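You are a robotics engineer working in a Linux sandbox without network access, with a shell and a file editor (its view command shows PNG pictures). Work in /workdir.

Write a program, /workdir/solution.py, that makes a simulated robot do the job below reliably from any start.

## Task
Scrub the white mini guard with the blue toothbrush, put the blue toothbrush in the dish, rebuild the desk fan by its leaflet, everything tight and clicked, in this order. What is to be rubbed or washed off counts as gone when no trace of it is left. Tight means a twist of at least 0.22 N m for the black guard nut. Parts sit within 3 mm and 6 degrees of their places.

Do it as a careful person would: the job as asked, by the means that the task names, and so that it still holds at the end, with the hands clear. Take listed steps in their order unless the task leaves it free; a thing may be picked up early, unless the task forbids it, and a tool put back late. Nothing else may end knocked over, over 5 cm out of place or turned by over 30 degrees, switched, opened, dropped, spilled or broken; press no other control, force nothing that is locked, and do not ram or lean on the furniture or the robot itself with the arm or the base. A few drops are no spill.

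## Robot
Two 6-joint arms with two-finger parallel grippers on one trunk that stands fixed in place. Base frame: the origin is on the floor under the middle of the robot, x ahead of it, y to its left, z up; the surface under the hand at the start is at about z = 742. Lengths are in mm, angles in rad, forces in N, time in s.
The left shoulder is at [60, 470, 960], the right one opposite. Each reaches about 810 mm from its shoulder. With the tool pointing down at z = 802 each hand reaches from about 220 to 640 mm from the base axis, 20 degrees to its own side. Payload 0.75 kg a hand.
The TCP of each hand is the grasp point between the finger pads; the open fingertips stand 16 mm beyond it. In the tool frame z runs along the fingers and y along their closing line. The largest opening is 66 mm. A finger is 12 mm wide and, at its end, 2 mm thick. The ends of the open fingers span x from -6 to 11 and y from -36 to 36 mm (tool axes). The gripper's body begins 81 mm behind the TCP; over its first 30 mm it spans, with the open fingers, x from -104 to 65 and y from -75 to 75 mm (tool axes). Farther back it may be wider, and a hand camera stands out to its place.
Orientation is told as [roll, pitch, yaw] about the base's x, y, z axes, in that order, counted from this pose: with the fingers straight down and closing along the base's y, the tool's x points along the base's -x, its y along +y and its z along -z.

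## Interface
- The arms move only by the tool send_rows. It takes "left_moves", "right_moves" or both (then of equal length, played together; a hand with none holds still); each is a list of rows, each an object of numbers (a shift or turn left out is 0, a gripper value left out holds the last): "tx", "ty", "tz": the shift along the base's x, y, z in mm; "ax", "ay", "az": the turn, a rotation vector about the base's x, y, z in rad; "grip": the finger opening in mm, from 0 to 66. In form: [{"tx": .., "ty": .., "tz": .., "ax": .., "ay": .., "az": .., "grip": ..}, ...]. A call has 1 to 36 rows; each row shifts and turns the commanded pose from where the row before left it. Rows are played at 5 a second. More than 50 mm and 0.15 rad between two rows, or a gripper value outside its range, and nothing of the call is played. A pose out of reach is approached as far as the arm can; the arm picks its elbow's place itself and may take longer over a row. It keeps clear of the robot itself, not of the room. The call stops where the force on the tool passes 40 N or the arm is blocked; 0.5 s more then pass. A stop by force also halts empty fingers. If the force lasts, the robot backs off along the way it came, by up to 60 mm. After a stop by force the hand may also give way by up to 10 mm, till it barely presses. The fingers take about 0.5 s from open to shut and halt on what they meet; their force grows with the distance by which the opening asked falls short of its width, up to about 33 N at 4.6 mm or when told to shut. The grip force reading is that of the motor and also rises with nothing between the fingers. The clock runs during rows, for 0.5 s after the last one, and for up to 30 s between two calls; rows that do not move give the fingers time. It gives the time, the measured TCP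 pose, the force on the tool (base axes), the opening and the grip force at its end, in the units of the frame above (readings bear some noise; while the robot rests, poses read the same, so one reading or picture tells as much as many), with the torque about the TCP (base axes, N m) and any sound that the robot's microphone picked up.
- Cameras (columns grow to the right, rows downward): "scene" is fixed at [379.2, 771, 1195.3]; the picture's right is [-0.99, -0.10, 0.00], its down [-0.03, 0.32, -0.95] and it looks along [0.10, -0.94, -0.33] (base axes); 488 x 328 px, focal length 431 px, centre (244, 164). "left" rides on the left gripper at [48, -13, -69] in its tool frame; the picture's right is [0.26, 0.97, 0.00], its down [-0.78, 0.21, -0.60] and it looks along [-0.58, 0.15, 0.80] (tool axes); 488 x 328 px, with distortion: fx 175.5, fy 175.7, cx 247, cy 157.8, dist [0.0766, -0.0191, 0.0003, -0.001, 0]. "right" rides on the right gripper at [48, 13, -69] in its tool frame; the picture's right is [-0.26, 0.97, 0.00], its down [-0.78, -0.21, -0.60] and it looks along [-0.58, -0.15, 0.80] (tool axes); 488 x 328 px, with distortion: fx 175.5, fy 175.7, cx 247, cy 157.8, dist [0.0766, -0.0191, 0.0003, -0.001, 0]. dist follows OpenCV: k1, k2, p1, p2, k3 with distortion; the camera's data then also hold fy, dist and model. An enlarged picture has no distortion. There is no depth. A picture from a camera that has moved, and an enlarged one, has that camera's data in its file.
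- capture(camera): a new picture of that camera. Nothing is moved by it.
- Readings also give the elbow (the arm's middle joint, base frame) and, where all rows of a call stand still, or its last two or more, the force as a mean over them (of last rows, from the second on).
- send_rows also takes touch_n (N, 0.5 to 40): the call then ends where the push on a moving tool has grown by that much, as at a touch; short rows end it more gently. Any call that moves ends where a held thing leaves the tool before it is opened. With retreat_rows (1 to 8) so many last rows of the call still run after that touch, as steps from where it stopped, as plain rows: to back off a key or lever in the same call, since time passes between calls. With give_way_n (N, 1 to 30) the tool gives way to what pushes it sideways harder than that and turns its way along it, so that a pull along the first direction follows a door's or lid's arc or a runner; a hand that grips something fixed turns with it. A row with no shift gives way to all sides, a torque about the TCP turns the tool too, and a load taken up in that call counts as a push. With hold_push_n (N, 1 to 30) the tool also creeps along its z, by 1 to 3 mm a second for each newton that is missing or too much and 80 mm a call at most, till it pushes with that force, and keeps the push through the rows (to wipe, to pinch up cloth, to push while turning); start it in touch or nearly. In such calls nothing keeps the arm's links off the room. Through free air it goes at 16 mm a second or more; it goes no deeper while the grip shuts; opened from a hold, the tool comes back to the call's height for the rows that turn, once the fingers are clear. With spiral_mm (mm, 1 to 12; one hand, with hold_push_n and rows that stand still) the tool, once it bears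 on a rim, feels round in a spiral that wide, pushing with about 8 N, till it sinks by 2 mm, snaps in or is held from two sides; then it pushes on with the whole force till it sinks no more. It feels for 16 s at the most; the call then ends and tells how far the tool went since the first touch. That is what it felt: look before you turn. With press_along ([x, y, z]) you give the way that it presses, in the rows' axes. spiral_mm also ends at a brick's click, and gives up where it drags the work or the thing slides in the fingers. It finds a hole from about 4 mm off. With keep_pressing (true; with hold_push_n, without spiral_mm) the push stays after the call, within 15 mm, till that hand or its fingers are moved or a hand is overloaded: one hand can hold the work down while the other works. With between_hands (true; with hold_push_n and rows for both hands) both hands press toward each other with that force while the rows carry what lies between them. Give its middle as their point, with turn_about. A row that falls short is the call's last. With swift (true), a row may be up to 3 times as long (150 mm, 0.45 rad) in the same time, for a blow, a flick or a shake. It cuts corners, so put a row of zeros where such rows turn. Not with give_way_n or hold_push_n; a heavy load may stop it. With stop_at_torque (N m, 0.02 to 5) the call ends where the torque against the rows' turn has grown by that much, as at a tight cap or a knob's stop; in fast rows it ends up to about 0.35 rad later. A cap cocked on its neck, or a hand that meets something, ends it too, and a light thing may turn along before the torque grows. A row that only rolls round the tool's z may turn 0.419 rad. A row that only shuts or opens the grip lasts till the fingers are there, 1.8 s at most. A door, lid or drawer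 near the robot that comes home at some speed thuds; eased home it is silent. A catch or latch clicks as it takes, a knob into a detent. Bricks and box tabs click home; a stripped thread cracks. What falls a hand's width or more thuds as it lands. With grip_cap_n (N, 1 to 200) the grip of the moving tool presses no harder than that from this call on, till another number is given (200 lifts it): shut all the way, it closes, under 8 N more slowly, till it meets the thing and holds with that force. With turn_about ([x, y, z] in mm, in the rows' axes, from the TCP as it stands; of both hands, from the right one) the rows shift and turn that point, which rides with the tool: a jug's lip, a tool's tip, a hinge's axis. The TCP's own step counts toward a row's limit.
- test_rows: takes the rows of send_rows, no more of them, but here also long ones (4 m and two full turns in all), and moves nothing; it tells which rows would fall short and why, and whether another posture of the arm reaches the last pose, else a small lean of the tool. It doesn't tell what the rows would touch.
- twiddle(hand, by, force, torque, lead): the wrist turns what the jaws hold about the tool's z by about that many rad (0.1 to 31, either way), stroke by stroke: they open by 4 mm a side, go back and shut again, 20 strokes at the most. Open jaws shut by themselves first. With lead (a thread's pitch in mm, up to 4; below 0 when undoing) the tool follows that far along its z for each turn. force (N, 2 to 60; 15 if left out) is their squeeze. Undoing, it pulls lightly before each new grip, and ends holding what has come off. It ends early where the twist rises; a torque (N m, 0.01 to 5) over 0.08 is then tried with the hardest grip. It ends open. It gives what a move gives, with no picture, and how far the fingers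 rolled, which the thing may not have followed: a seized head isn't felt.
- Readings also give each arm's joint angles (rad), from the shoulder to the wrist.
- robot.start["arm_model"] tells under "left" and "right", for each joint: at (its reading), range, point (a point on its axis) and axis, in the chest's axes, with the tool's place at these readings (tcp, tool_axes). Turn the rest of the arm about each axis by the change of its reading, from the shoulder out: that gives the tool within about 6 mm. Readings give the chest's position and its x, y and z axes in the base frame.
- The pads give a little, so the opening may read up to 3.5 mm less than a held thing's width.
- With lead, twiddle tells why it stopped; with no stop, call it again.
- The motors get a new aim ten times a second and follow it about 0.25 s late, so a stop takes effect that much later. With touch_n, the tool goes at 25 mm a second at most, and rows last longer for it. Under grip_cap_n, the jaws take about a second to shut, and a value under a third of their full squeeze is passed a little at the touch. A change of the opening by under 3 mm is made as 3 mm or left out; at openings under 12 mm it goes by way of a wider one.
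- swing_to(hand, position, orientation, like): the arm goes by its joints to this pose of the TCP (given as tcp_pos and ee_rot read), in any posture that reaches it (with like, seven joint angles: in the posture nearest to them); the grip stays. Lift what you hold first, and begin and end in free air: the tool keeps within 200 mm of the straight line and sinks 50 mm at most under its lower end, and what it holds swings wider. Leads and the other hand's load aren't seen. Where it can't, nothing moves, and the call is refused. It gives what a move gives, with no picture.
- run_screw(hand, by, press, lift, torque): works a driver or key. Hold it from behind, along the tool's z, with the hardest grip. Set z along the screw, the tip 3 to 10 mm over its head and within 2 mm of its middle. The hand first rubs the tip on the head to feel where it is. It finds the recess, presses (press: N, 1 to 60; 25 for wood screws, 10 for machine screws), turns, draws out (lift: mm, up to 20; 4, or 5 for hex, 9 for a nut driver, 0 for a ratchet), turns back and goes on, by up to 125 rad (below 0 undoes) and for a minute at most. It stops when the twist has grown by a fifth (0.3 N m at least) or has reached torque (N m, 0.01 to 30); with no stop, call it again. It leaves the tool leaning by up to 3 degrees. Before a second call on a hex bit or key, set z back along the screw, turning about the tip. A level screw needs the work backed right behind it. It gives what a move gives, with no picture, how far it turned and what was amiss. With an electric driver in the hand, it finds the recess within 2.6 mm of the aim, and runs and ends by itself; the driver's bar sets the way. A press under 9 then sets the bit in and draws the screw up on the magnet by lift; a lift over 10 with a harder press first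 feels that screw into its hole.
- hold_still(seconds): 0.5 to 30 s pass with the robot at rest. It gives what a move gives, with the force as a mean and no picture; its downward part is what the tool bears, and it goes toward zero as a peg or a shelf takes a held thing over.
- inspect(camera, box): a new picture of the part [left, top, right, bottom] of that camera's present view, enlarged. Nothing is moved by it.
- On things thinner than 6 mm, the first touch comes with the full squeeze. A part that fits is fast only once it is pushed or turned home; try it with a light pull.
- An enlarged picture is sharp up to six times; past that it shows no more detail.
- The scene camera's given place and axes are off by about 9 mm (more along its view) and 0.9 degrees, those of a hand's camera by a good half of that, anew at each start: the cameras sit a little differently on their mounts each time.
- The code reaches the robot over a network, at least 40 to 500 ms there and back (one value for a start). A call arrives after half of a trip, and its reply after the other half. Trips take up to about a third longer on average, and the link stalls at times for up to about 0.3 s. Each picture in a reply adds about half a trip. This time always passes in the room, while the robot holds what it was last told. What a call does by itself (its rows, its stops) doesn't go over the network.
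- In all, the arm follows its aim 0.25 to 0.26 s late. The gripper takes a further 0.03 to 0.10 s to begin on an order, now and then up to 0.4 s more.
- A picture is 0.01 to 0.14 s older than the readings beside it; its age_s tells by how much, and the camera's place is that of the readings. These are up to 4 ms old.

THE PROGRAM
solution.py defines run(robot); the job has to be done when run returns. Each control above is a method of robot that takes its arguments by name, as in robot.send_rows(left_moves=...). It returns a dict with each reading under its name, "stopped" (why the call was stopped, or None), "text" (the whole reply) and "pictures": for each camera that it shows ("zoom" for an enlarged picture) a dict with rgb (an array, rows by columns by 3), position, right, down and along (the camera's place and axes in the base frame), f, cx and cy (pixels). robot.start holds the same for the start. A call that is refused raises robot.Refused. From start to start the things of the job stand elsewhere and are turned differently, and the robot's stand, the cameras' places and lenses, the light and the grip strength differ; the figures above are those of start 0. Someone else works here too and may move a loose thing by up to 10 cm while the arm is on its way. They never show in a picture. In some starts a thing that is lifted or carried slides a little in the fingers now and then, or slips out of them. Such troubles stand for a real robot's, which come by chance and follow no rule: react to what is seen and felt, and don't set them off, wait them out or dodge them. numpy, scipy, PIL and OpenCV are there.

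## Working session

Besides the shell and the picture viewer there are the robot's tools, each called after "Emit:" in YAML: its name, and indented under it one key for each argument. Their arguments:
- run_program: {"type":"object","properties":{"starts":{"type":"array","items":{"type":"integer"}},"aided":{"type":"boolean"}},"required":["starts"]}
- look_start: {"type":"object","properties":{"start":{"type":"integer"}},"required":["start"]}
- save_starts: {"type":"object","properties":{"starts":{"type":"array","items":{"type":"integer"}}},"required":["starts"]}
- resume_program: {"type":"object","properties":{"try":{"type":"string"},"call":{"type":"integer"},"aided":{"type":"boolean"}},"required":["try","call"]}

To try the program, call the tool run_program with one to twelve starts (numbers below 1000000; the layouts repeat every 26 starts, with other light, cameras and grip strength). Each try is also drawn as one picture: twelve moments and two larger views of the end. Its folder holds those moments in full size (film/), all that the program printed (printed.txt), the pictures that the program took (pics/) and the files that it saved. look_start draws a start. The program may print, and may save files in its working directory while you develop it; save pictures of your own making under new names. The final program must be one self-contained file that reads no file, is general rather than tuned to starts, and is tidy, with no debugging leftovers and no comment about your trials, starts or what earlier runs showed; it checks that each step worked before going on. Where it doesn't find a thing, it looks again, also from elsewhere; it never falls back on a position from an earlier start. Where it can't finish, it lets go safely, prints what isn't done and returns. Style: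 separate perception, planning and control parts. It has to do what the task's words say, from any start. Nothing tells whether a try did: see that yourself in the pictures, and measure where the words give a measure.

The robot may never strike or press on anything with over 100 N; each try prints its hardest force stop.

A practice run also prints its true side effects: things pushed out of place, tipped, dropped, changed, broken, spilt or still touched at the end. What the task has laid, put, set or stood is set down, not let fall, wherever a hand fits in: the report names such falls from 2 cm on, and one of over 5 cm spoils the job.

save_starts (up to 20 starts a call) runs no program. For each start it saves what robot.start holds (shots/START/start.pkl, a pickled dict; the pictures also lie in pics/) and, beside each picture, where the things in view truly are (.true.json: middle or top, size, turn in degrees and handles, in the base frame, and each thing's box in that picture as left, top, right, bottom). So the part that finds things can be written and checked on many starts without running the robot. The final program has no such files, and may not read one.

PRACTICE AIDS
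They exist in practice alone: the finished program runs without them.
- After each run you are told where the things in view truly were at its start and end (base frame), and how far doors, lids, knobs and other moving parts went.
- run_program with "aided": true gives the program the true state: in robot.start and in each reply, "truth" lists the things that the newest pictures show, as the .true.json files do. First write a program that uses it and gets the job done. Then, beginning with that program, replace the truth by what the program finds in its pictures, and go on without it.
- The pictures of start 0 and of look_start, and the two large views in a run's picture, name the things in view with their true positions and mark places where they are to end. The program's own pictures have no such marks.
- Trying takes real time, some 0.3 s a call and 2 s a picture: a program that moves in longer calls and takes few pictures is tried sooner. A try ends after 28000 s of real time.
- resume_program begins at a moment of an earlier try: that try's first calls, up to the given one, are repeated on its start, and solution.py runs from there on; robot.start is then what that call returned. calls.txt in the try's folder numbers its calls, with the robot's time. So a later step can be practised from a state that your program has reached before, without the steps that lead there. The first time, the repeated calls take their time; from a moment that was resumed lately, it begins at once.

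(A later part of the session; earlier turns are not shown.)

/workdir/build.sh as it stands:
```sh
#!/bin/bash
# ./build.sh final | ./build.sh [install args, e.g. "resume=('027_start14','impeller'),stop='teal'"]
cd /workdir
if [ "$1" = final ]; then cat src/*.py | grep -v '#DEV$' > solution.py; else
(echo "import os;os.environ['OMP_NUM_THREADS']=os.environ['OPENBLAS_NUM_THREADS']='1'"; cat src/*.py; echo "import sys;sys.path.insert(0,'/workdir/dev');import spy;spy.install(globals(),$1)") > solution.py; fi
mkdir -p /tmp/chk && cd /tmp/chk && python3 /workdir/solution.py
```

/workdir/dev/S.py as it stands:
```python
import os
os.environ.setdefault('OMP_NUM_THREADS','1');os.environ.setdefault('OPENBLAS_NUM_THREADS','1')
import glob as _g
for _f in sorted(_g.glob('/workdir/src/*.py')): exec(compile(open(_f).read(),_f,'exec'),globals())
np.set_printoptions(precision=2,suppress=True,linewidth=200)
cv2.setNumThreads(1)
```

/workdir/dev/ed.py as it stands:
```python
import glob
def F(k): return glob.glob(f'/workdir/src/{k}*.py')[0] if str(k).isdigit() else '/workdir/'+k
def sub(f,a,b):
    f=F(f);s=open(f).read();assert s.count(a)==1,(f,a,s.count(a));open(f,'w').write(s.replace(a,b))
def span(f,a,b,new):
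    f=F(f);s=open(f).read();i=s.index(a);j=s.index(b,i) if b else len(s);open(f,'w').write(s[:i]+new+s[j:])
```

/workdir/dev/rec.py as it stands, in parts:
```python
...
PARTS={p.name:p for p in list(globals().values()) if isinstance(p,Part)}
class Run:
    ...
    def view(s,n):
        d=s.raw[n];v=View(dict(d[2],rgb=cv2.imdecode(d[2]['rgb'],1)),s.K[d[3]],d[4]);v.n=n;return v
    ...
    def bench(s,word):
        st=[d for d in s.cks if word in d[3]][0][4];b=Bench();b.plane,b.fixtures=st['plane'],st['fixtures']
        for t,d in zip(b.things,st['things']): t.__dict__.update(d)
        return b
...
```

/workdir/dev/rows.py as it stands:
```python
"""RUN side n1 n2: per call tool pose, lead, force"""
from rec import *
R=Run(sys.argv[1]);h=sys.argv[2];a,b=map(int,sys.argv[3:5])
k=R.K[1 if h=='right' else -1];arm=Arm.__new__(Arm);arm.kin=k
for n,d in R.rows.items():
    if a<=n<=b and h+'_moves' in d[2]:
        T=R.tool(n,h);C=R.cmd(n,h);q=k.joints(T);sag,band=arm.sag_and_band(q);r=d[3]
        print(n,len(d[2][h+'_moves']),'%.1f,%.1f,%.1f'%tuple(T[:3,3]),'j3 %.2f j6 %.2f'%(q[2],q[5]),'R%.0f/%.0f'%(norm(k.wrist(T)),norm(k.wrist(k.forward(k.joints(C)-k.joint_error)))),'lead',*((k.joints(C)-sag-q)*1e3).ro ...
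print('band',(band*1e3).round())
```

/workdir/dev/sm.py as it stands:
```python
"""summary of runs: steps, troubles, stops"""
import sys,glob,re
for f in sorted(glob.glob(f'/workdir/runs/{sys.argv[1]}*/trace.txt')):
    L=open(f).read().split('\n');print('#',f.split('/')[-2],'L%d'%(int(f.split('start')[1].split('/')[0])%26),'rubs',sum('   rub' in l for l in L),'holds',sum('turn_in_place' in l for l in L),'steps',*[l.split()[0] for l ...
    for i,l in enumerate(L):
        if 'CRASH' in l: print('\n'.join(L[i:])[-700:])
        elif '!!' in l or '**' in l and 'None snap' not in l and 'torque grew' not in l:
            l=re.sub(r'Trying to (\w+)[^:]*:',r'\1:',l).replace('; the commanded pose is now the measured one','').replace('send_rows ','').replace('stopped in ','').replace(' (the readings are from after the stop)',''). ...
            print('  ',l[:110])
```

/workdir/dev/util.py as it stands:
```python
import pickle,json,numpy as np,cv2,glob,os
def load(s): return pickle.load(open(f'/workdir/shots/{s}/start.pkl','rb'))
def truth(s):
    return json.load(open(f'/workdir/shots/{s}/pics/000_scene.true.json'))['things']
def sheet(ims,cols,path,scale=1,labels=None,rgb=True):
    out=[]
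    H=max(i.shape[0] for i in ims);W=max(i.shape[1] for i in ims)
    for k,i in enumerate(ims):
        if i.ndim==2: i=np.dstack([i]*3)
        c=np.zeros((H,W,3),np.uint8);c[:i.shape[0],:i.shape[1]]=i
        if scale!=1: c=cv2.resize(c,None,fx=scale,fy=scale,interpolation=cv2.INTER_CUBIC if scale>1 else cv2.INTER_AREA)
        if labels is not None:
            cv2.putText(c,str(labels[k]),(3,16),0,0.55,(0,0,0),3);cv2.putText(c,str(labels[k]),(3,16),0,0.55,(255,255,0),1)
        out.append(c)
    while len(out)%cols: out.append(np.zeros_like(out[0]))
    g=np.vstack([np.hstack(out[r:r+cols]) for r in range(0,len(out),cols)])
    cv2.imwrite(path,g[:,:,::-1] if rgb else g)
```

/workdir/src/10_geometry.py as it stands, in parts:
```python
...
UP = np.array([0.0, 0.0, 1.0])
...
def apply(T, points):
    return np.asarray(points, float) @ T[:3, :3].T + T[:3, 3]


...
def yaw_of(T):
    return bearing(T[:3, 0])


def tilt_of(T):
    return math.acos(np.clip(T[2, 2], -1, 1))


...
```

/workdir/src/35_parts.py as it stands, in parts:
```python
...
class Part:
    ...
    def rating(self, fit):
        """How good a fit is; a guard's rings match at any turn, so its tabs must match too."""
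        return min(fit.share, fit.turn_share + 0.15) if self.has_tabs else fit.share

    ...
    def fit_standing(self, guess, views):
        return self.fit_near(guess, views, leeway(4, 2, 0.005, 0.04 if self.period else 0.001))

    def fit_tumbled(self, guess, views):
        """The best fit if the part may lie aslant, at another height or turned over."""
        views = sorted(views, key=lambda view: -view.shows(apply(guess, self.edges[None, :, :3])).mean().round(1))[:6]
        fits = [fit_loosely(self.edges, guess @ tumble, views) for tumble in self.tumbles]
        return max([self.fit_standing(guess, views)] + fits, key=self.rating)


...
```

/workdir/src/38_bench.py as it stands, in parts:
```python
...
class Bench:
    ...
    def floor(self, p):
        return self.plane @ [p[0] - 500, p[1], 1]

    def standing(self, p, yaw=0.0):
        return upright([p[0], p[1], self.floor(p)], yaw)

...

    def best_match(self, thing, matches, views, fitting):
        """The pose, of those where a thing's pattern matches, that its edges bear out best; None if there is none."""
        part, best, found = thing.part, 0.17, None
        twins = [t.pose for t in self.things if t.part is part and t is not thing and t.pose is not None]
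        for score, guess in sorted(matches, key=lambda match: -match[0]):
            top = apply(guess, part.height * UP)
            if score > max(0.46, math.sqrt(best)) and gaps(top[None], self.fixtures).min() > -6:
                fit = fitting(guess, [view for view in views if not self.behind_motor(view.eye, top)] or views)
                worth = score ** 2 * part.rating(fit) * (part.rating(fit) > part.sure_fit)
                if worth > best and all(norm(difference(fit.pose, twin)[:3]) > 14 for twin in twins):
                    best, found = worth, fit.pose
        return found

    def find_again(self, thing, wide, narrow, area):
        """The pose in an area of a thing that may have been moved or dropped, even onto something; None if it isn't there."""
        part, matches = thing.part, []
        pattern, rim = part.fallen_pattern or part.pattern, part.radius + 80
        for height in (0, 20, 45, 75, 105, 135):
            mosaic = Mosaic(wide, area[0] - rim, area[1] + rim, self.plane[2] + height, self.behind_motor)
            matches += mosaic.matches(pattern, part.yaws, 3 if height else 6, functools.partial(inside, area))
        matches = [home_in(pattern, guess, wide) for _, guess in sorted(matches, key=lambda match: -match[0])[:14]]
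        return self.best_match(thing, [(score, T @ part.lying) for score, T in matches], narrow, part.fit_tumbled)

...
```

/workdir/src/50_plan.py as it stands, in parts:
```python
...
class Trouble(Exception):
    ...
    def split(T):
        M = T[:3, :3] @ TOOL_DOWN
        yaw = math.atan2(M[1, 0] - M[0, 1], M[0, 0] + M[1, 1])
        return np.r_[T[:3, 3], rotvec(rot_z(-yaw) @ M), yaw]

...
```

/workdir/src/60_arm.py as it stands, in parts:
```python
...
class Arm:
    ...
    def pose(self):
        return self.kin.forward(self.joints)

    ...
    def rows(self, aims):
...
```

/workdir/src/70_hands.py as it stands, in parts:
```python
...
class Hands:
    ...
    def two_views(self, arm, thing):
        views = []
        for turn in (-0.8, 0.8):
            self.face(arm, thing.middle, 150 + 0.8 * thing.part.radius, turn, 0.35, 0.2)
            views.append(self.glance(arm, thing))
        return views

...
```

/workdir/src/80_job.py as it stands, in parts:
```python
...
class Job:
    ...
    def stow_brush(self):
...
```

View /workdir/v/a.png

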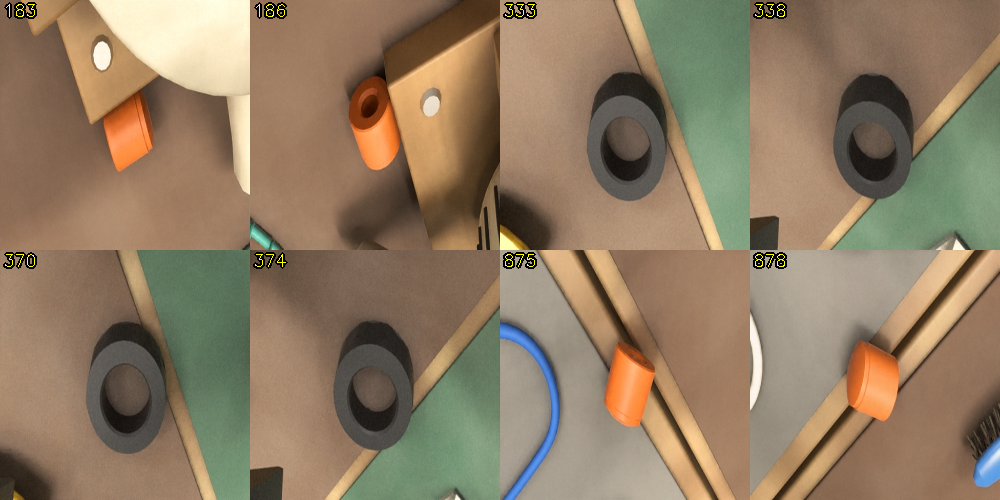

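```bash
cd /workdir/dev && cat > an62.py <<'E'
from rec import *
import glob
for run in [os.path.basename(r) for r in sorted(glob.glob('/workdir/runs/060*')+glob.glob('/workdir/runs/057*'))]:
    L=[l for l in open(f'/workdir/runs/{run}/trace.txt') if 'examined' in l]
    if not L: continue
    R=Run(run);b=R.bench('clear')
    for l in L:
        n=int(l.split()[0]);V=[R.view(m) for m in [m for m in R.raw if m<=n][-2:]];f=[f for f in R.fits if f[1]==n][0];P=PARTS[f[2]]
        a=P.fit_tumbled(f[3],V);mid=apply(a.pose,.5*P.height*UP)
        s=P.fit_standing(b.standing(mid,yaw_of(a.pose))@P.lying,V)
        print(run[9:],n,P.name.split()[0],'%.2f t%.2f'%(P.rating(a),tilt_of(a.pose)),'| %.2f dz %.1f'%(P.rating(s),s.pose[2,3]-b.floor(mid)),end=' ;; ')
    print()
E
python3 an62.py
```

```text
110 164 blue 0.99 t0.01 | 0.61 dz -7.2 ;; 110 290 white 0.97 t0.01 | 0.97 dz 0.2 ;; 
113 377 blue 0.40 t1.41 | 0.24 dz -10.3 ;; 113 460 blue 0.99 t0.14 | 0.43 dz -9.9 ;; 113 519 blue 0.99 t0.01 | 0.61 dz -7.2 ;; 
116 362 white 0.98 t0.01 | 0.98 dz 1.0 ;; 
117 200 white 0.98 t0.01 | 0.98 dz -0.4 ;; 
118 112 white 0.95 t0.01 | 0.94 dz -0.9 ;; 
137 110 white 0.95 t0.00 | 0.95 dz -2.4 ;; 
130 120 orange 1.00 t0.00 | 0.99 dz -1.1 ;; 130 155 orange 1.00 t0.00 | 1.00 dz -0.1 ;; 
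131 122 orange 1.00 t0.00 | 1.00 dz -2.2 ;; 131 172 orange 1.00 t0.03 | 1.00 dz -0.8 ;; 131 237 white 0.92 t0.00 | 0.92 dz -0.2 ;; 131 339 black 0.94 t0.01 | 0.94 dz 0.6 ;; 
132 118 orange 1.00 t0.00 | 1.00 dz -0.4 ;; 132 186 orange 0.66 t0.31 | 0.56 dz -0.7 ;; 132 338 black 0.69 t0.58 | 0.97 dz -1.3 ;; 132 374 black 0.74 t0.58 | 0.95 dz -1.6 ;; 132 584 yellow 0.98 t0.01 | 0.98 dz -0.3 ;; 132 878 orange 0.74 t0.35 | 0.45 dz -0.3 ;; 
133 119 orange 1.00 t0.02 | 1.00 dz -0.7 ;; 133 188 orange 1.00 t0.00 | 1.00 dz -1.0 ;; 133 238 white 0.95 t0.00 | 0.95 dz -0.8 ;; 133 327 black 0.96 t0.02 | 0.94 dz -0.6 ;; 133 513 yellow 0.98 t0.02 | 0.98 dz -0.3 ;; 
138 119 orange 0.92 t0.00 | 0.93 dz -0.4 ;; 138 172 orange 1.00 t0.00 | 1.00 dz -0.8 ;; 138 249 orange 1.00 t0.00 | 1.00 dz -0.8 ;; 138 384 black 0.99 t0.00 | 0.99 dz -1.3 ;; 138 575 yellow 1.00 t0.00 | 0.99 dz -0.4 ;; 138 619 yellow 0.99 t0.03 | 0.99 dz -0.7 ;; 138 703 teal 0.87 t0.00 | 0.87 dz -0.0 ;; 
141 128 black 0.76 t0.33 | 0.90 dz -1.0 ;; 141 165 orange 0.99 t0.00 | 0.99 dz -0.1 ;; 141 254 white 0.97 t0.01 | 0.97 dz 0.0 ;; 141 468 yellow 0.96 t0.01 | 0.97 dz -0.0 ;; 141 566 teal 0.89 t0.00 | 0.89 dz 0.3 ;; 141 648 orange 0.99 t0.00 | 1.00 dz -0.8 ;; 
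```

```bash
cd /workdir/dev && grep -n "def examine" -A9 ../src/70_hands.py | cut -c1-150 && grep -n "def clear_hands" -A9 ../src/80_job.py && grep -n "except Trouble as" ../src/80_job.py
```

```text
138:    def examine(self, thing, guess):
139-        """Sees from close by how a thing lies that may have tipped or turned over; tells whether it is there."""
140-        part, seen = thing.part, dataclasses.replace(thing, pose=guess)
141-        fit = part.fit_tumbled(guess, self.two_views(self.watcher(seen.middle), seen))
142-        say('   examined',part.name,'%.2f'%part.rating(fit),fit.pose[:3,3],'yaw %.2f roll %.2f tilt %.2f'%(yaw_of(fit.pose),roll_of(fit.pose),tilt
143-        if part.rating(fit) > part.sure_fit:
144-            thing.pose, thing.lost = self.bench.levelled(part, fit.pose), False
145-        return not thing.lost
146-
147-    def look_round(self, centre):
53:    def clear_hands(self):
54-        for arm in (self.left, self.right):
55-            if arm.load is self.bench.brush:
56-                self.stow_brush()
57-            elif arm.load is not None:
58-                self.hands.put_back(arm.load)
59-        for arm in (self.left, self.right):
60-            self.hands.park(arm)
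61-
62-    def locate(self, thing):
49:            except Trouble as trouble:
```

```bash
cd /workdir/dev && cat > /tmp/e.py <<'E'
from ed import *
sub(38,'''    def best_match(self, thing, matches, views, fitting):''','''    def fit_fallen(self, part, guess, views):
        """The best fit for a part that may lie anyhow, though most likely flat on the mat."""
        tumbled = part.fit_tumbled(guess, views)
        flat = part.fit_standing(self.standing(apply(tumbled.pose, part.height / 2 * UP), yaw_of(tumbled.pose)) @ part.lying, views)
        return flat if part.rating(flat) > max(part.sure_fit, part.rating(tumbled) - 0.03) else tumbled

    def best_match(self, thing, matches, views, fitting):''')
sub(38,"narrow, part.fit_tumbled)","narrow,\n                               functools.partial(self.fit_fallen, part))")
sub(70,"fit = part.fit_tumbled(guess, self.two_views(","fit = self.bench.fit_fallen(part, guess, self.two_views(")
sub(80,'''            if arm.load is self.bench.brush:
                self.stow_brush()
            elif arm.load is not None:
''','''            if arm.load is not None:
''')
E
python3 - < /tmp/e.py; cd ..; ./build.sh "troubles=7"
```

```text
(no output)
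```

Emit:
run_program:
  starts: [156,157,159,160,161,164,173,176,177]

```text
start 156: the program ran to its end; ended at 1237 s after 802 calls; force stops 0; side effects: none; picture: runs/062_start156/film.png
truly, at the start (base frame, mm): blue toothbrush middle [476.0, -334.0, 759.0], turned -175.0 degrees; white mini guard middle [397.0, 80.0, 769.0], turned -89.0 degrees; dish top [325.0, -221.0, 746.0], turned -90.0 degrees; teal front guard middle [675.0, -211.0, 765.0], turned -180.0 degrees; black guard nut middle [682.0, 174.0, 749.0], turned -88.0 degrees; yellow impeller middle [648.0, 53.0, 762.0], turned 84.0 degrees; orange rim cap middle [534.0, -99.0, 750.0], turned -162.0 degrees; orange rim cap middle [442.0, -86.0, 750.0], turned -86.0 degrees; brass thumb nut middle [315.0, 250.0, 749.0], turned 90.0 degrees; dish middle [325.0, -221.0, 748.0], turned -90.0 degrees; yellow shaft cap middle [368.0, 251.0, 753.0], turned 90.0 degrees; brass thumb nut middle [315.0, 302.0, 749.0], turned 90.0 degrees; white thermal fuse middle [368.0, 306.0, 754.0], turned -90.0 degrees; front motor shield middle [450.0, 281.0, 756.0], turned -90.0 degrees; brass thumb nut middle [315.0, 354.0, 749.0], turned 90.0 degrees; black capacitor middle [377.0, 368.0, 757.0], turned -90.0 degrees
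truly, at the end (base frame, mm): blue toothbrush middle [336.0, -220.0, 752.0], turned 85.0 degrees; white mini guard middle [445.0, -195.0, 864.0], turned 90.0 degrees; dish top [325.0, -221.0, 746.0], turned -90.0 degrees; teal front guard middle [446.0, -195.0, 898.0], turned -90.0 degrees; black guard nut middle [445.0, -196.0, 846.0], turned 53.0 degrees; yellow impeller middle [449.0, -198.0, 877.0], turned 13.0 degrees; orange rim cap middle [332.0, -195.0, 887.0], turned -115.0 degrees; brass thumb nut middle [315.0, 406.0, 749.0], turned 90.0 degrees; blue bearing cover middle [380.0, 454.0, 754.0], turned 90.0 degrees; black capacitor middle [377.0, 368.0, 757.0], turned -90.0 degrees; brass thumb nut middle [315.0, 354.0, 749.0], turned 90.0 degrees; brass thumb nut middle [315.0, 302.0, 749.0], turned 90.0 degrees; white thermal fuse middle [368.0, 306.0, 754.0], turned -90.0 degrees; brush rest middle [447.0, -336.0, 752.0], turned -85.0 degrees; brown plug middle [475.0, -579.0, 770.0], turned 90.0 degrees; brown lead middle [493.0, -486.0, 751.0]

start 157: the program ran to its end; ended at 1672 s after 998 calls; force stops 0; side effects: none; picture: runs/062_start157/film.png
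truly, at the start (base frame, mm): blue toothbrush middle [470.0, -243.0, 759.0], turned -178.0 degrees; white mini guard middle [409.0, 166.0, 769.0], turned -88.0 degrees; dish top [325.0, -121.0, 746.0], turned -90.0 degrees; teal front guard middle [675.0, -111.0, 765.0], turned -180.0 degrees; black guard nut middle [619.0, 303.0, 749.0], turned -3.0 degrees; yellow impeller middle [641.0, 184.0, 762.0], turned 90.0 degrees; orange rim cap middle [536.0, -181.0, 750.0], turned 6.0 degrees; orange rim cap middle [381.0, 25.0, 750.0], turned 11.0 degrees; brown plug middle [475.0, -479.0, 770.0], turned 90.0 degrees; yellow shaft cap middle [368.0, 351.0, 753.0], turned 90.0 degrees; brown plug middle [511.0, -479.0, 770.0], turned 90.0 degrees; brass thumb nut middle [315.0, 350.0, 749.0], turned 90.0 degrees; front motor shield middle [450.0, 381.0, 756.0], turned -90.0 degrees; white thermal fuse middle [368.0, 406.0, 754.0], turned -90.0 degrees; brass thumb nut middle [315.0, 402.0, 749.0], turned 90.0 degrees; rotor middle [565.0, 371.0, 820.0], turned 90.0 degrees
truly, at the end (base frame, mm): blue toothbrush middle [332.0, -118.0, 752.0], turned 87.0 degrees; white mini guard middle [445.0, -95.0, 864.0], turned -90.0 degrees; dish top [325.0, -121.0, 746.0], turned -90.0 degrees; teal front guard middle [444.0, -94.0, 898.0], turned -90.0 degrees; yellow impeller middle [449.0, -94.0, 877.0], turned 67.0 degrees; orange rim cap middle [332.0, -94.0, 887.0], turned 127.0 degrees; orange rim cap middle [558.0, -96.0, 887.0], turned -76.0 degrees; black capacitor middle [377.0, 468.0, 757.0], turned -90.0 degrees; white thermal fuse middle [368.0, 406.0, 754.0], turned -90.0 degrees; yellow shaft cap middle [368.0, 351.0, 753.0], turned 90.0 degrees; blue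 bearing cover middle [380.0, 554.0, 754.0], turned 90.0 degrees; brown plug middle [475.0, -479.0, 770.0], turned 90.0 degrees; front motor shield middle [450.0, 381.0, 756.0], turned -90.0 degrees; brown plug middle [511.0, -479.0, 770.0], turned 90.0 degrees; brown lead middle [493.0, -386.0, 751.0]; rear motor frame middle [490.0, 566.0, 796.0], turned -90.0 degrees

start 159: the program ran to its end; ended at 1457 s after 865 calls; force stops 0; side effects: none; picture: runs/062_start159/film.png
truly, at the start (base frame, mm): blue toothbrush middle [512.0, -199.0, 759.0], turned -180.0 degrees; white mini guard middle [416.0, 224.0, 769.0], turned -7.0 degrees; dish top [325.0, -71.0, 746.0], turned -90.0 degrees; teal front guard middle [675.0, -61.0, 765.0], turned -180.0 degrees; black guard nut middle [604.0, 319.0, 749.0], turned 92.0 degrees; yellow impeller middle [687.0, 193.0, 762.0], turned 110.0 degrees; orange rim cap middle [490.0, 57.0, 750.0], turned 98.0 degrees; orange rim cap middle [438.0, -129.0, 750.0], turned 83.0 degrees; dish middle [325.0, -71.0, 748.0], turned -90.0 degrees; yellow shaft cap middle [368.0, 401.0, 753.0], turned 90.0 degrees; rotor middle [565.0, 421.0, 820.0], turned 90.0 degrees; front motor shield middle [450.0, 431.0, 756.0], turned -90.0 degrees; brass thumb nut middle [315.0, 400.0, 749.0], turned 90.0 degrees; white thermal fuse middle [368.0, 456.0, 754.0], turned -90.0 degrees; brass thumb nut middle [315.0, 452.0, 749.0], turned 90.0 degrees; drilled block middle [565.0, 421.0, 764.0], turned 90.0 degrees
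truly, at the end (base frame, mm): blue toothbrush middle [327.0, -69.0, 752.0], turned 89.0 degrees; white mini guard middle [444.0, -46.0, 864.0], turned -90.0 degrees; dish top [325.0, -71.0, 746.0], turned -90.0 degrees; teal front guard middle [445.0, -46.0, 898.0], turned -91.0 degrees; black guard nut middle [445.0, -46.0, 846.0], turned 19.0 degrees; yellow impeller middle [449.0, -43.0, 877.0], turned 80.0 degrees; orange rim cap middle [331.0, -45.0, 887.0], turned 127.0 degrees; brass thumb nut middle [315.0, 400.0, 749.0], turned 90.0 degrees; yellow shaft cap middle [368.0, 401.0, 753.0], turned 90.0 degrees; front motor shield middle [450.0, 431.0, 756.0], turned -90.0 degrees; brown plug middle [475.0, -429.0, 770.0], turned 90.0 degrees; brown plug middle [511.0, -429.0, 770.0], turned 90.0 degrees; rotor middle [565.0, 421.0, 820.0], turned 90.0 degrees; blue plug middle [547.0, -429.0, 770.0], turned 90.0 degrees; drilled block middle [565.0, 421.0, 764.0], turned 90.0 degrees; blue plug middle [583.0, -429.0, 770.0], turned 90.0 degrees

start 160: the program ran to its end; ended at 1818 s after 981 calls; force stops 0; side effects: sf rear on the floor; picture: runs/062_start160/film.png
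truly, at the start (base frame, mm): blue toothbrush middle [527.0, -200.0, 759.0], turned 179.0 degrees; white mini guard middle [430.0, 225.0, 769.0], turned -91.0 degrees; dish top [325.0, -71.0, 746.0], turned -90.0 degrees; teal front guard middle [662.0, -58.0, 765.0], turned 179.0 degrees; black guard nut middle [607.0, 334.0, 749.0], turned -54.0 degrees; yellow impeller middle [658.0, 193.0, 762.0], turned 97.0 degrees; orange rim cap middle [455.0, 91.0, 750.0], turned -166.0 degrees; orange rim cap middle [675.0, 315.0, 750.0], turned -115.0 degrees; dish middle [325.0, -71.0, 748.0], turned -90.0 degrees; brush rest middle [498.0, -199.0, 752.0], turned -91.0 degrees; yellow shaft cap middle [368.0, 401.0, 753.0], turned 90.0 degrees; brass thumb nut middle [315.0, 400.0, 749.0], turned 90.0 degrees; brass thumb nut middle [315.0, 452.0, 749.0], turned 90.0 degrees; white thermal fuse middle [368.0, 456.0, 754.0], turned -90.0 degrees; front motor shield middle [450.0, 431.0, 756.0], turned -90.0 degrees; brown lead middle [493.0, -336.0, 751.0]
truly, at the end (base frame, mm): blue toothbrush middle [332.0, -78.0, 752.0], turned 90.0 degrees; dish top [325.0, -71.0, 746.0], turned -90.0 degrees; teal front guard middle [662.0, -58.0, 765.0], turned 179.0 degrees; black guard nut middle [607.0, 334.0, 749.0], turned -54.0 degrees; yellow impeller middle [658.0, 193.0, 762.0], turned 97.0 degrees; orange rim cap middle [528.0, 320.0, 750.0], turned -140.0 degrees; orange rim cap middle [675.0, 315.0, 750.0], turned -115.0 degrees; brass thumb nut middle [315.0, 452.0, 749.0], turned 90.0 degrees; white thermal fuse middle [368.0, 456.0, 754.0], turned -90.0 degrees; brass thumb nut middle [315.0, 400.0, 749.0], turned 90.0 degrees; brass thumb nut middle [315.0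, 504.0, 749.0], turned 90.0 degrees; yellow shaft cap middle [368.0, 401.0, 753.0], turned 90.0 degrees; black capacitor middle [377.0, 518.0, 757.0], turned -90.0 degrees; brass thumb nut middle [315.0, 556.0, 749.0], turned 90.0 degrees; brown plug middle [475.0, -429.0, 770.0], turned 90.0 degrees; front motor shield middle [450.0, 431.0, 756.0], turned -90.0 degrees

start 161: the program ran to its end; ended at 1583 s after 863 calls; force stops 0; side effects: none; picture: runs/062_start161/film.png
truly, at the start (base frame, mm): blue toothbrush middle [487.0, -345.0, 759.0], turned -178.0 degrees; white mini guard middle [431.0, 85.0, 769.0], turned -101.0 degrees; dish top [325.0, -221.0, 746.0], turned -90.0 degrees; teal front guard middle [675.0, -211.0, 765.0], turned -180.0 degrees; black guard nut middle [527.0, -152.0, 749.0], turned -168.0 degrees; yellow impeller middle [681.0, 77.0, 762.0], turned 106.0 degrees; orange rim cap middle [433.0, -102.0, 750.0], turned 38.0 degrees; orange rim cap middle [497.0, -85.0, 750.0], turned 21.0 degrees; yellow shaft cap middle [368.0, 251.0, 753.0], turned 90.0 degrees; brass thumb nut middle [315.0, 250.0, 749.0], turned 90.0 degrees; brass thumb nut middle [315.0, 302.0, 749.0], turned 90.0 degrees; white thermal fuse middle [368.0, 306.0, 754.0], turned -90.0 degrees; front motor shield middle [450.0, 281.0, 756.0], turned -90.0 degrees; rotor middle [565.0, 271.0, 820.0], turned 90.0 degrees; dish middle [325.0, -221.0, 748.0], turned -90.0 degrees; brass thumb nut middle [315.0, 354.0, 749.0], turned 90.0 degrees
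truly, at the end (base frame, mm): blue toothbrush middle [332.0, -216.0, 752.0], turned 87.0 degrees; white mini guard middle [445.0, -197.0, 864.0], turned 90.0 degrees; dish top [325.0, -221.0, 746.0], turned -90.0 degrees; teal front guard middle [446.0, -197.0, 898.0], turned -89.0 degrees; black guard nut middle [445.0, -196.0, 846.0], turned -148.0 degrees; yellow impeller middle [449.0, -197.0, 877.0], turned 34.0 degrees; orange rim cap middle [558.0, -197.0, 887.0], turned 3.0 degrees; orange rim cap middle [332.0, -198.0, 887.0], turned -8.0 degrees; brass thumb nut middle [315.0, 406.0, 749.0], turned 90.0 degrees; black capacitor middle [377.0, 368.0, 757.0], turned -90.0 degrees; brass thumb nut middle [315.0, 354.0, 749.0], turned 90.0 degrees; brass thumb nut middle [315.0, 302.0, 749.0], turned 90.0 degrees; white thermal fuse middle [368.0, 306.0, 754.0], turned -90.0 degrees; brown plug middle [475.0, -579.0, 770.0], turned 90.0 degrees; brush rest middle [458.0, -346.0, 752.0], turned -88.0 degrees; brown lead middle [493.0, -486.0, 751.0]

start 164: the program ran to its end; ended at 1407 s after 784 calls; force stops 0; side effects: none; picture: runs/062_start164/film.png
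truly, at the start (base frame, mm): blue toothbrush middle [426.0, -257.0, 759.0], turned 164.0 degrees; white mini guard middle [371.0, 115.0, 769.0], turned 9.0 degrees; dish top [275.0, -171.0, 746.0], turned -90.0 degrees; teal front guard middle [625.0, -161.0, 765.0], turned -180.0 degrees; black guard nut middle [552.0, 233.0, 749.0], turned -152.0 degrees; yellow impeller middle [606.0, 98.0, 762.0], turned 102.0 degrees; orange rim cap middle [491.0, -184.0, 750.0], turned -148.0 degrees; orange rim cap middle [329.0, -182.0, 750.0], turned 55.0 degrees; dish middle [275.0, -171.0, 748.0], turned -90.0 degrees; brush rest middle [398.0, -249.0, 752.0], turned -106.0 degrees; yellow shaft cap middle [318.0, 301.0, 753.0], turned 90.0 degrees; brass thumb nut middle [265.0, 300.0, 749.0], turned 90.0 degrees; front motor shield middle [400.0, 331.0, 756.0], turned -90.0 degrees; white thermal fuse middle [318.0, 356.0, 754.0], turned -90.0 degrees; brass thumb nut middle [265.0, 352.0, 749.0], turned 90.0 degrees; rotor middle [515.0, 321.0, 820.0], turned 90.0 degrees
truly, at the end (base frame, mm): blue toothbrush middle [282.0, -167.0, 752.0], turned 86.0 degrees; white mini guard middle [396.0, -146.0, 864.0], turned 91.0 degrees; dish top [275.0, -171.0, 746.0], turned -90.0 degrees; teal front guard middle [396.0, -147.0, 898.0], turned -89.0 degrees; black guard nut middle [395.0, -146.0, 846.0], turned 139.0 degrees; yellow impeller middle [399.0, -145.0, 877.0], turned 55.0 degrees; orange rim cap middle [283.0, -148.0, 887.0], turned -100.0 degrees; orange rim cap middle [509.0, -144.0, 887.0], turned 13.0 degrees; black capacitor middle [327.0, 418.0, 757.0], turned -90.0 degrees; blue bearing cover middle [330.0, 504.0, 754.0], turned 90.0 degrees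; brass thumb nut middle [265.0, 456.0, 749.0], turned 90.0 degrees; brass thumb nut middle [265.0, 404.0, 749.0], turned 90.0 degrees; white thermal fuse middle [318.0, 356.0, 754.0], turned -90.0 degrees; brown plug middle [425.0, -529.0, 770.0], turned 90.0 degrees; brass thumb nut middle [265.0, 352.0, 749.0], turned 90.0 degrees; rear motor frame middle [440.0, 516.0, 796.0], turned -90.0 degrees

start 173: the program ran to its end; ended at 2129 s after 1339 calls; force stops 0; side effects: none; picture: runs/062_start173/film.png
truly, at the start (base frame, mm): blue toothbrush middle [536.0, -195.0, 759.0], turned 180.0 degrees; white mini guard middle [403.0, 223.0, 769.0], turned 101.0 degrees; dish top [325.0, -71.0, 746.0], turned -90.0 degrees; teal front guard middle [675.0, -61.0, 765.0], turned -180.0 degrees; black guard nut middle [585.0, 302.0, 749.0], turned 90.0 degrees; yellow impeller middle [687.0, 193.0, 762.0], turned 110.0 degrees; orange rim cap middle [473.0, 62.0, 750.0], turned -20.0 degrees; orange rim cap middle [405.0, 56.0, 750.0], turned -76.0 degrees; dish middle [325.0, -71.0, 748.0], turned -90.0 degrees; yellow shaft cap middle [368.0, 401.0, 753.0], turned 90.0 degrees; brass thumb nut middle [315.0, 400.0, 749.0], turned 90.0 degrees; brush rest middle [507.0, -195.0, 752.0], turned -90.0 degrees; front motor shield middle [450.0, 431.0, 756.0], turned -90.0 degrees; white thermal fuse middle [368.0, 456.0, 754.0], turned -90.0 degrees; brass thumb nut middle [315.0, 452.0, 749.0], turned 90.0 degrees; rotor middle [565.0, 421.0, 820.0], turned 90.0 degrees
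truly, at the end (base frame, mm): blue toothbrush middle [328.0, -68.0, 752.0], turned 89.0 degrees; white mini guard middle [445.0, -46.0, 864.0], turned 89.0 degrees; dish top [325.0, -71.0, 746.0], turned -90.0 degrees; teal front guard middle [445.0, -46.0, 898.0], turned -91.0 degrees; yellow impeller middle [449.0, -44.0, 877.0], turned 76.0 degrees; orange rim cap middle [332.0, -44.0, 887.0], turned 29.0 degrees; orange rim cap middle [558.0, -48.0, 887.0], turned -169.0 degrees; brass thumb nut middle [315.0, 400.0, 749.0], turned 90.0 degrees; white thermal fuse middle [368.0, 456.0, 754.0], turned -90.0 degrees; yellow shaft cap middle [368.0, 401.0, 753.0], turned 90.0 degrees; black capacitor middle [377.0, 518.0, 757.0], turned -90.0 degrees; brown plug middle [475.0, -429.0, 770.0], turned 90.0 degrees; front motor shield middle [450.0, 431.0, 756.0], turned -90.0 degrees; brown plug middle [511.0, -429.0, 770.0], turned 90.0 degrees; rotor middle [565.0, 421.0, 820.0], turned 90.0 degrees; brown lead middle [493.0, -336.0, 751.0]

start 176: the program ran to its end; ended at 1257 s after 761 calls; force stops 0; side effects: none; picture: runs/062_start176/film.png
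truly, at the start (base frame, mm): blue toothbrush middle [418.0, -278.0, 759.0], turned 168.0 degrees; white mini guard middle [397.0, 97.0, 769.0], turned -89.0 degrees; dish top [275.0, -171.0, 746.0], turned -90.0 degrees; teal front guard middle [625.0, -161.0, 765.0], turned -180.0 degrees; black guard nut middle [648.0, 239.0, 749.0], turned -15.0 degrees; yellow impeller middle [625.0, 99.0, 762.0], turned 102.0 degrees; orange rim cap middle [480.0, 232.0, 750.0], turned 132.0 degrees; orange rim cap middle [374.0, -214.0, 750.0], turned -34.0 degrees; dish middle [275.0, -171.0, 748.0], turned -90.0 degrees; brush rest middle [389.0, -272.0, 752.0], turned -102.0 degrees; yellow shaft cap middle [318.0, 301.0, 753.0], turned 90.0 degrees; rotor middle [515.0, 321.0, 820.0], turned 90.0 degrees; front motor shield middle [400.0, 331.0, 756.0], turned -90.0 degrees; brass thumb nut middle [265.0, 300.0, 749.0], turned 90.0 degrees; white thermal fuse middle [318.0, 356.0, 754.0], turned -90.0 degrees; brass thumb nut middle [265.0, 352.0, 749.0], turned 90.0 degrees
truly, at the end (base frame, mm): blue toothbrush middle [279.0, -168.0, 752.0], turned 88.0 degrees; white mini guard middle [396.0, -146.0, 864.0], turned 90.0 degrees; dish top [275.0, -171.0, 746.0], turned -90.0 degrees; teal front guard middle [396.0, -146.0, 898.0], turned -89.0 degrees; black guard nut middle [395.0, -146.0, 846.0], turned -81.0 degrees; yellow impeller middle [398.0, -143.0, 877.0], turned 89.0 degrees; orange rim cap middle [509.0, -146.0, 887.0], turned 97.0 degrees; orange rim cap middle [283.0, -147.0, 887.0], turned -62.0 degrees; brass thumb nut middle [265.0, 456.0, 749.0], turned 90.0 degrees; brass thumb nut middle [265.0, 404.0, 749.0], turned 90.0 degrees; white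 thermal fuse middle [318.0, 356.0, 754.0], turned -90.0 degrees; brass thumb nut middle [265.0, 352.0, 749.0], turned 90.0 degrees; rear motor frame middle [440.0, 516.0, 796.0], turned -90.0 degrees; brown lead middle [443.0, -436.0, 751.0]; yellow shaft cap middle [318.0, 301.0, 753.0], turned 90.0 degrees; brown plug middle [461.0, -529.0, 770.0], turned 90.0 degrees

start 177: the program ran to its end; ended at 1541 s after 910 calls; force stops 0; side effects: none; picture: runs/062_start177/film.png
truly, at the start (base frame, mm): blue toothbrush middle [470.0, -199.0, 759.0], turned -171.0 degrees; white mini guard middle [410.0, 177.0, 769.0], turned -81.0 degrees; dish top [325.0, -121.0, 746.0], turned -90.0 degrees; teal front guard middle [675.0, -111.0, 765.0], turned -180.0 degrees; black guard nut middle [605.0, 262.0, 749.0], turned 88.0 degrees; yellow impeller middle [667.0, 122.0, 762.0], turned 108.0 degrees; orange rim cap middle [680.0, 313.0, 750.0], turned 97.0 degrees; orange rim cap middle [538.0, -61.0, 750.0], turned -43.0 degrees; yellow shaft cap middle [368.0, 351.0, 753.0], turned 90.0 degrees; brass thumb nut middle [315.0, 350.0, 749.0], turned 90.0 degrees; dish middle [325.0, -121.0, 748.0], turned -90.0 degrees; front motor shield middle [450.0, 381.0, 756.0], turned -90.0 degrees; white thermal fuse middle [368.0, 406.0, 754.0], turned -90.0 degrees; brass thumb nut middle [315.0, 402.0, 749.0], turned 90.0 degrees; rotor middle [565.0, 371.0, 820.0], turned 90.0 degrees; brass thumb nut middle [315.0, 454.0, 749.0], turned 90.0 degrees
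truly, at the end (base frame, mm): blue toothbrush middle [327.0, -119.0, 752.0], turned 89.0 degrees; white mini guard middle [445.0, -96.0, 864.0], turned 90.0 degrees; dish top [325.0, -121.0, 746.0], turned -90.0 degrees; teal front guard middle [446.0, -96.0, 898.0], turned 91.0 degrees; black guard nut middle [445.0, -96.0, 846.0], turned 23.0 degrees; yellow impeller middle [448.0, -93.0, 877.0], turned 84.0 degrees; orange rim cap middle [558.0, -96.0, 887.0], turned -46.0 degrees; orange rim cap middle [332.0, -97.0, 887.0], turned 12.0 degrees; brass thumb nut middle [315.0, 402.0, 749.0], turned 90.0 degrees; white thermal fuse middle [368.0, 406.0, 754.0], turned -90.0 degrees; brass thumb nut middle [315.0, 350.0, 749.0], turned 90.0 degrees; yellow shaft cap middle [368.0, 351.0, 753.0], turned 90.0 degrees; brown plug middle [475.0, -479.0, 770.0], turned 90.0 degrees; front motor shield middle [450.0, 381.0, 756.0], turned -90.0 degrees; brown plug middle [511.0, -479.0, 770.0], turned 90.0 degrees; brown lead middle [493.0, -386.0, 751.0]
```

```bash
cd /workdir; python3 dev/sm.py 062 | cut -c1-140; grep -A12 "===== mount the white" runs/062_start160/trace.txt | cut -c1-170
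```

```text
# 062_start156 L0 rubs 9 holds 3 steps 0 76 268 296 370 408 569 651 725 767 800
   656 1059 !! mount: teal front guard is not where it was.
   802 1237 !! The job is done.
# 062_start157 L1 rubs 9 holds 4 steps 0 76 364 391 462 560 696 851 922 959 996
   744 1298 !! click: left hand has not got to its place.
   998 1672 !! The job is done.
# 062_start159 L3 rubs 9 holds 4 steps 0 76 329 427 501 542 689 747 786 823 863
   357 662 !! put: blue toothbrush is not where it was.
   431 793 !! clear: orange rim cap is not where it was.
   865 1456 !! The job is done.
# 062_start160 L4 rubs 9 holds 4 steps 0 76 397 424 471
   81 136 !! scrub: white mini guard is not where it was.
   488 982 ** row 11 (right hand): held thing left tool thud
   488 982 !! mount: right hand was stopped: row 11 (right hand): held thing left tool.
   489 983 ** swing_to thud
   589 1129 !! mount: white mini guard can't be found.
   687 1302 !! mount: white mini guard can't be found.
   785 1473 !! mount: white mini guard can't be found.
   883 1646 !! mount: white mini guard can't be found.
   981 1818 !! mount: white mini guard can't be found.
# 062_start161 L5 rubs 9 holds 4 steps 0 76 335 363 475 516 659 752 792 828 861
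   863 1583 !! The job is done.
# 062_start164 L8 rubs 9 holds 4 steps 0 76 357 385 453 490 630 683 724 755 782
   81 126 !! scrub: white mini guard is not where it was.
   784 1406 !! The job is done.
# 062_start173 L17 rubs 9 holds 4 steps 0 76 516 615 684 728 876 909 981 1297 1337
   129 175 ** row 19 (right hand): held thing left tool thud
   129 175 !! scrub: right hand was stopped: row 19 (right hand): held thing left tool.
   544 960 !! put: blue toothbrush is not where it was.
   1144 1847 !! click: orange rim cap does not go onto its seat.
   1209 1951 ** row 9 (right hand): held thing left tool thud
   1209 1951 !! click: right hand was stopped: row 9 (right hand): held thing left tool.
   1339 2129 !! The job is done.
# 062_start176 L20 rubs 9 holds 3 steps 0 76 337 364 405 448 587 626 663 727 759
   181 340 !! scrub: white mini guard is not where it was.
   761 1257 !! The job is done.
# 062_start177 L21 rubs 9 holds 5 steps 0 76 462 490 535 575 706 763 803 870 908
   360 658 !! scrub: white mini guard is not where it was.
   910 1541 !! The job is done.
471 952 ===== mount the white guard cpu 60
471 952 pick white mini guard right cost 0 lean 0.43 [351.7 169.1 743.4] -> [443.3 -49.1 837.1]
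476 962   fit white pick 0.99/0.7 at [350.8 170.5 744.1] d -0.9 1.4 0.7 /3 -3 -2
478 964   fit white take 0.98/0.7 at [350.7 170.1 744.2] d -0.1 -0.3 0.1 /-0 0 0
484 972   settle 5 -0.3 -1.0 0.6 /-5 4 -1
485 974   took 2.4
486 975 fit_on
488 982 ** send_rows stopped in row 11 (right hand): the held thing left the tool; the commanded pose is now the measured one thud
488 982 !! Trying to mount the white guard: the right hand was stopped: stopped in row 11 (right hand): the held thing left the tool; the commanded pose is now the measur
488 982 recover
489 983 ** swing_to None thud
490 984 search
512 1007   fit white fit_fallen 0.13/0.2 at [448.3 -41.1 742.8] d -1.2 10.0 -1.2 /-0 2 -18
```

```bash
cd /workdir/dev && python3 rows.py 062_start160 right 484 490 | cut -c1-200; python3 - <<'E'
from rec import *
R=Run('062_start160')
for n in (487,488):
    r=R.rows[n][2]['right_moves'];print(n,len(r),[(round(x.get('tx',0)),round(x.get('ty',0)),round(x.get('tz',0)),round(x.get('az',0),2)) for x in r[:14:2]])
import glob
fs=sorted(glob.glob('/workdir/runs/062_start160/film/*'));print([os.path.basename(f) for f in fs])
ims=[cv2.imread(f)[...,::-1] for f in fs[8:11]]+[R.view(476).rgb]+[R.view([m for m in R.raw if m>490][k]).rgb for k in (2,4)]
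sheet([cv2.resize(i,(440,296)) for i in ims],3,'/workdir/v/a.png')
E
```

```text
484 1 325.3,73.9,776.7 j3 1.25 j6 1.27 R523/522 lead 0 13 4 -3 -2 1 F 0 0 0 M -0.03 w 24.8  
485 3 325.2,74.1,777.2 j3 1.25 j6 1.28 R523/522 lead -3 14 3 9 -1 -4 F -2 -2 6 M 0.01 w 2.4  
486 2 325.1,75.4,781.5 j3 1.25 j6 1.27 R524/522 lead -1 -13 8 -5 2 8 F 1 3 -2 M 0.02 w 2.0  
487 8 324.3,74.3,941.5 j3 1.07 j6 1.33 R549/550 lead -1 -16 -15 -3 7 5 F 0 1 -3 M 0.03 w 3.1  
488 11 414.6,-145.1,944.4 j3 1.70 j6 0.77 R443/442 lead 1 -11 2 -3 1 4 F -1 -1 0 M -0.02 w 0.0 : the held thing left the tool thud
band [ 2. 14.  8.  3.  4.  2.]
487 8 [(1, 3, 17, 0.01), (0, -1, 24, -0.0), (0, -1, 26, -0.0), (0, -1, 19, -0.0)]
488 11 [(4, -11, -4, -0.0), (9, -21, -1, -0.0), (11, -26, -1, -0.01), (11, -26, -1, -0.01), (9, -21, -1, -0.0), (5, -11, 0, -0.0)]
['00_0s.png', '01_47s.png', '02_83s.png', '03_183s.png', '04_287s.png', '05_409s.png', '06_633s.png', '07_832s.png', '08_1030s.png', '09_1286s.png', '10_1504s.png', '11_1818s.png']
```

View /workdir/v/a.png

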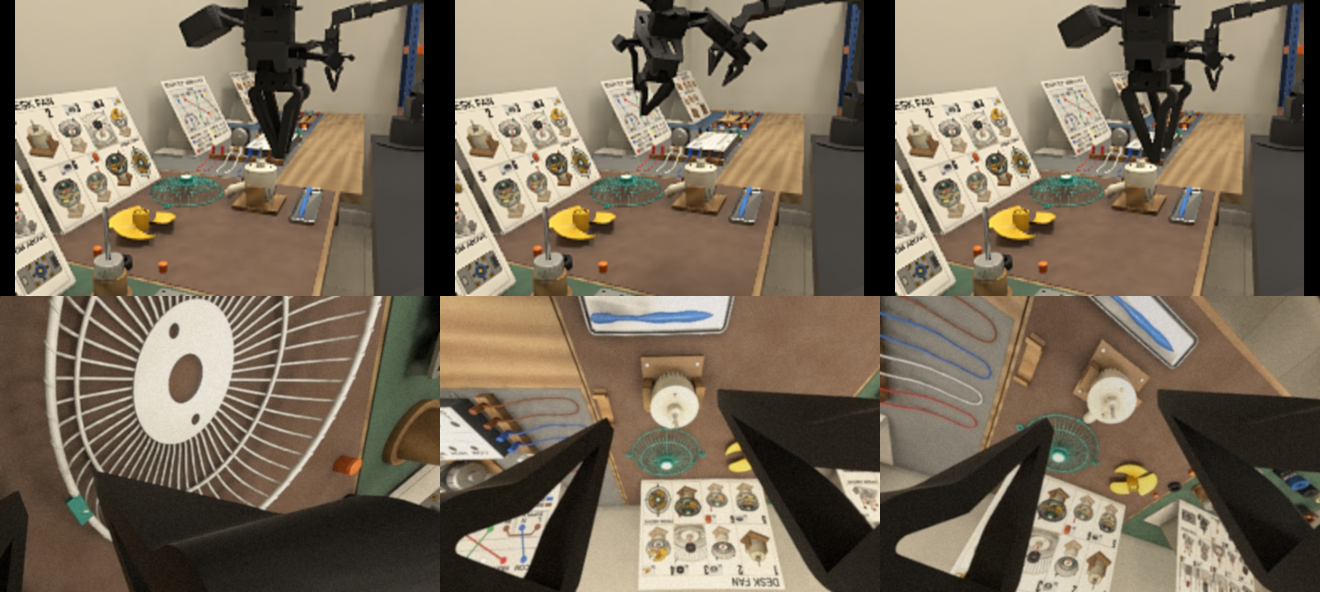

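```bash
cd /workdir && sed -n '/===== click the far/,/^1144 /p' runs/062_start173/trace.txt | grep -v "fit_fallen" | cut -c1-130 | sed -n '8,46p'; grep -B4 "^744 .*!!" runs/062_start157/trace.txt | cut -c1-150; cd dev; python3 rows.py 062_start157 left 738 745 | cut -c1-150
```

```text
999 1663   held orange 1.00 at [314.  155.2 765.7] d 0.3 -0.6 -1.1 /-11 -17 0
1004 1669   relax release [317.5 153.1 765.2] [-0.7, 0.2, 0.3] -0.02
1007 1672 pick orange rim cap right cost 10 lean 0.60 [314.2 156.5 741.4] -> [562.7 -47.5 878.3]
1014 1684   fit orange pick 0.57/0.4 at [313.6 152.9 741.3] d -0.6 -3.7 -0.1 /0 -0 0
1017 1687   fit orange take 0.57/0.4 at [313.3 152.5 741.2] d -0.3 -0.4 -0.0 /0 -0 0
1021 1692   settle 3 0.1 -0.5 -0.6 /2 -2 -4
1022 1693   took 14.8
1023 1694 fit_on
1029 1704   held orange 0.91 at [562.6 -46.  905.6] d 0.5 1.0 -0.7 /8 -39 -5
1033 1708   settle 3 -0.5 -0.1 -1.0 /-4 5 -3
1034 1709    feel [-0.9  1.  11. ] [1.0, 3.0, 4.7]
1036 1714   descend True -1.1 0.4 4.6 /2 -9 -2 [-9.2, -8.5, 6.2]
1037 1714   held orange 0.80 at [561.7 -47.  883.3] d -0.1 0.1 0.4 /-8 35 5
1041 1718   held orange 0.96 at [562.7 -48.3 903.7] d 0.1 -0.1 0.1 /-1 6 0
1044 1721   settle 2 0.1 -0.2 -0.0 /-0 -3 -1
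1045 1722    feel [ 0.2  0.5 10.5] [-5.1, -5.5, 6.2]
1046 1725    feel [ 1.1  0.9 11.3] [-2.2, -2.4, -1.3]
1048 1730   descend True 0.9 0.5 6.2 /-2 -13 5 [-4.8, -3.5, 9.7]
1049 1730   held orange 0.88 at [563.4 -47.6 884.2] d -0.6 -0.5 -0.3 /-8 67 2
1051 1732   held orange 0.88 at [562.5 -48.1 899.8] d -0.1 0.2 -0.3 /7 70 -3
1053 1734   settle 1 -0.4 0.1 -0.8 /-3 3 -2
1054 1736    feel [ 0.5 -0.3  9.2] [-5.9, -5.8, 5.7]
1055 1739    feel [ 0.2 -1.1  8.3] [-2.0, -2.1, -0.6]
1057 1743   descend True 0.2 -0.6 5.7 /-2 -4 -1 [-8.4, -7.7, 8.2]
1058 1743   held orange 0.88 at [564.6 -47.6 883.1] d 0.2 -0.3 -0.9 /8 111 -7
1060 1746   held orange 0.92 at [561.2 -47.5 899.9] d -0.9 -0.0 -0.4 /5 87 -4
1073 1758   settle 12 2.2 1.0 9.0 /-0 -16 7
1074 1760    feel [ 2.4  2.3 24.1] [-4.4, -3.8, 17.4]
1075 1763    feel [ 2.8  1.9 24. ] [2.7, 2.1, 9.6]
1076 1766   descend False 3.4 1.7 24.0 /23 -23 -2 [-0.1, 0.2, 6.8]
1078 1768   held orange 0.96 at [561.9 -47.8 900. ] d -0.5 0.0 -0.4 /-7 66 3
1091 1780   settle 12 3.1 1.6 16.1 /8 -18 7
1092 1783    feel [ 3.1  3.  32.5] [-7.5, -9.6, 22.1]
1093 1786    feel [ 3.4  2.  31.6] [-3.1, -2.5, 14.7]
1094 1789   descend False 4.6 2.2 31.8 /33 -32 -4 [-0.5, -0.8, 12.5]
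1099 1793   held orange 1.00 at [565.2 -47.2 907.5] d 1.2 0.2 -0.4 /8 39 -1
1112 1805   settle 12 3.6 2.0 20.8 /32 -28 -6
1113 1808    feel [ 4.2  4.7 37.3] [-5.3, -6.2, 22.4]
1114 1811    feel [ 3.7  2.8 36.4] [-0.7, -1.5, 15.0]
731 1279   held yellow 1.00 at [ 457.8 -101.1  895.6] d 2.9 -3.4 2.3 /-89 -70 -3
740 1291   settle 8 0.3 0.3 -1.1 /2 4 1
742 1295   descend True -4.0 21.0 12.7 /-15 -13 9 [-0.8, 5.0, 7.8]
743 1295   held yellow 1.00 at [453.  -77.5 868.5] d 0.9 -0.9 0.1 /-87 -66 -1
744 1298 !! Trying to click the impeller on: the left hand has not got to its place.
738 1 439.2,-73.8,933.8 j3 0.45 j6 0.02 R601/600 lead -4 8 16 -2 -14 -2 F 0 1 -1 M -0.02 w 34.5  
739 1 437.4,-69.6,925.3 j3 0.49 j6 0.02 R599/600 lead -2 26 -20 -1 11 -1 F 0 -2 0 M 0.01 w 34.5  
740 1 438.9,-71.8,926.5 j3 0.45 j6 0.02 R601/601 lead 2 8 17 -4 -23 0 F -3 5 0 M 0.03 w 34.5  
741 8 440.8,-71.5,918.0 j3 0.50 j6 0.03 R599/599 lead 3 20 3 3 -5 -7 F -4 6 0 M 0.03 w 34.5  
742 8 449.7,-72.7,909.4 j3 0.50 j6 0.02 R599/599 lead 14 38 -6 3 -6 3 F -1 5 8 M 0.08 w 34.5  
744 9 424.1,-49.0,940.7 j3 0.51 j6 0.02 R598/599 lead 4 -1 -23 1 13 1 F 3 -3 -1 M -0.04 w 34.2  
band [ 2. 20.  8.  3.  4.  2.]
```

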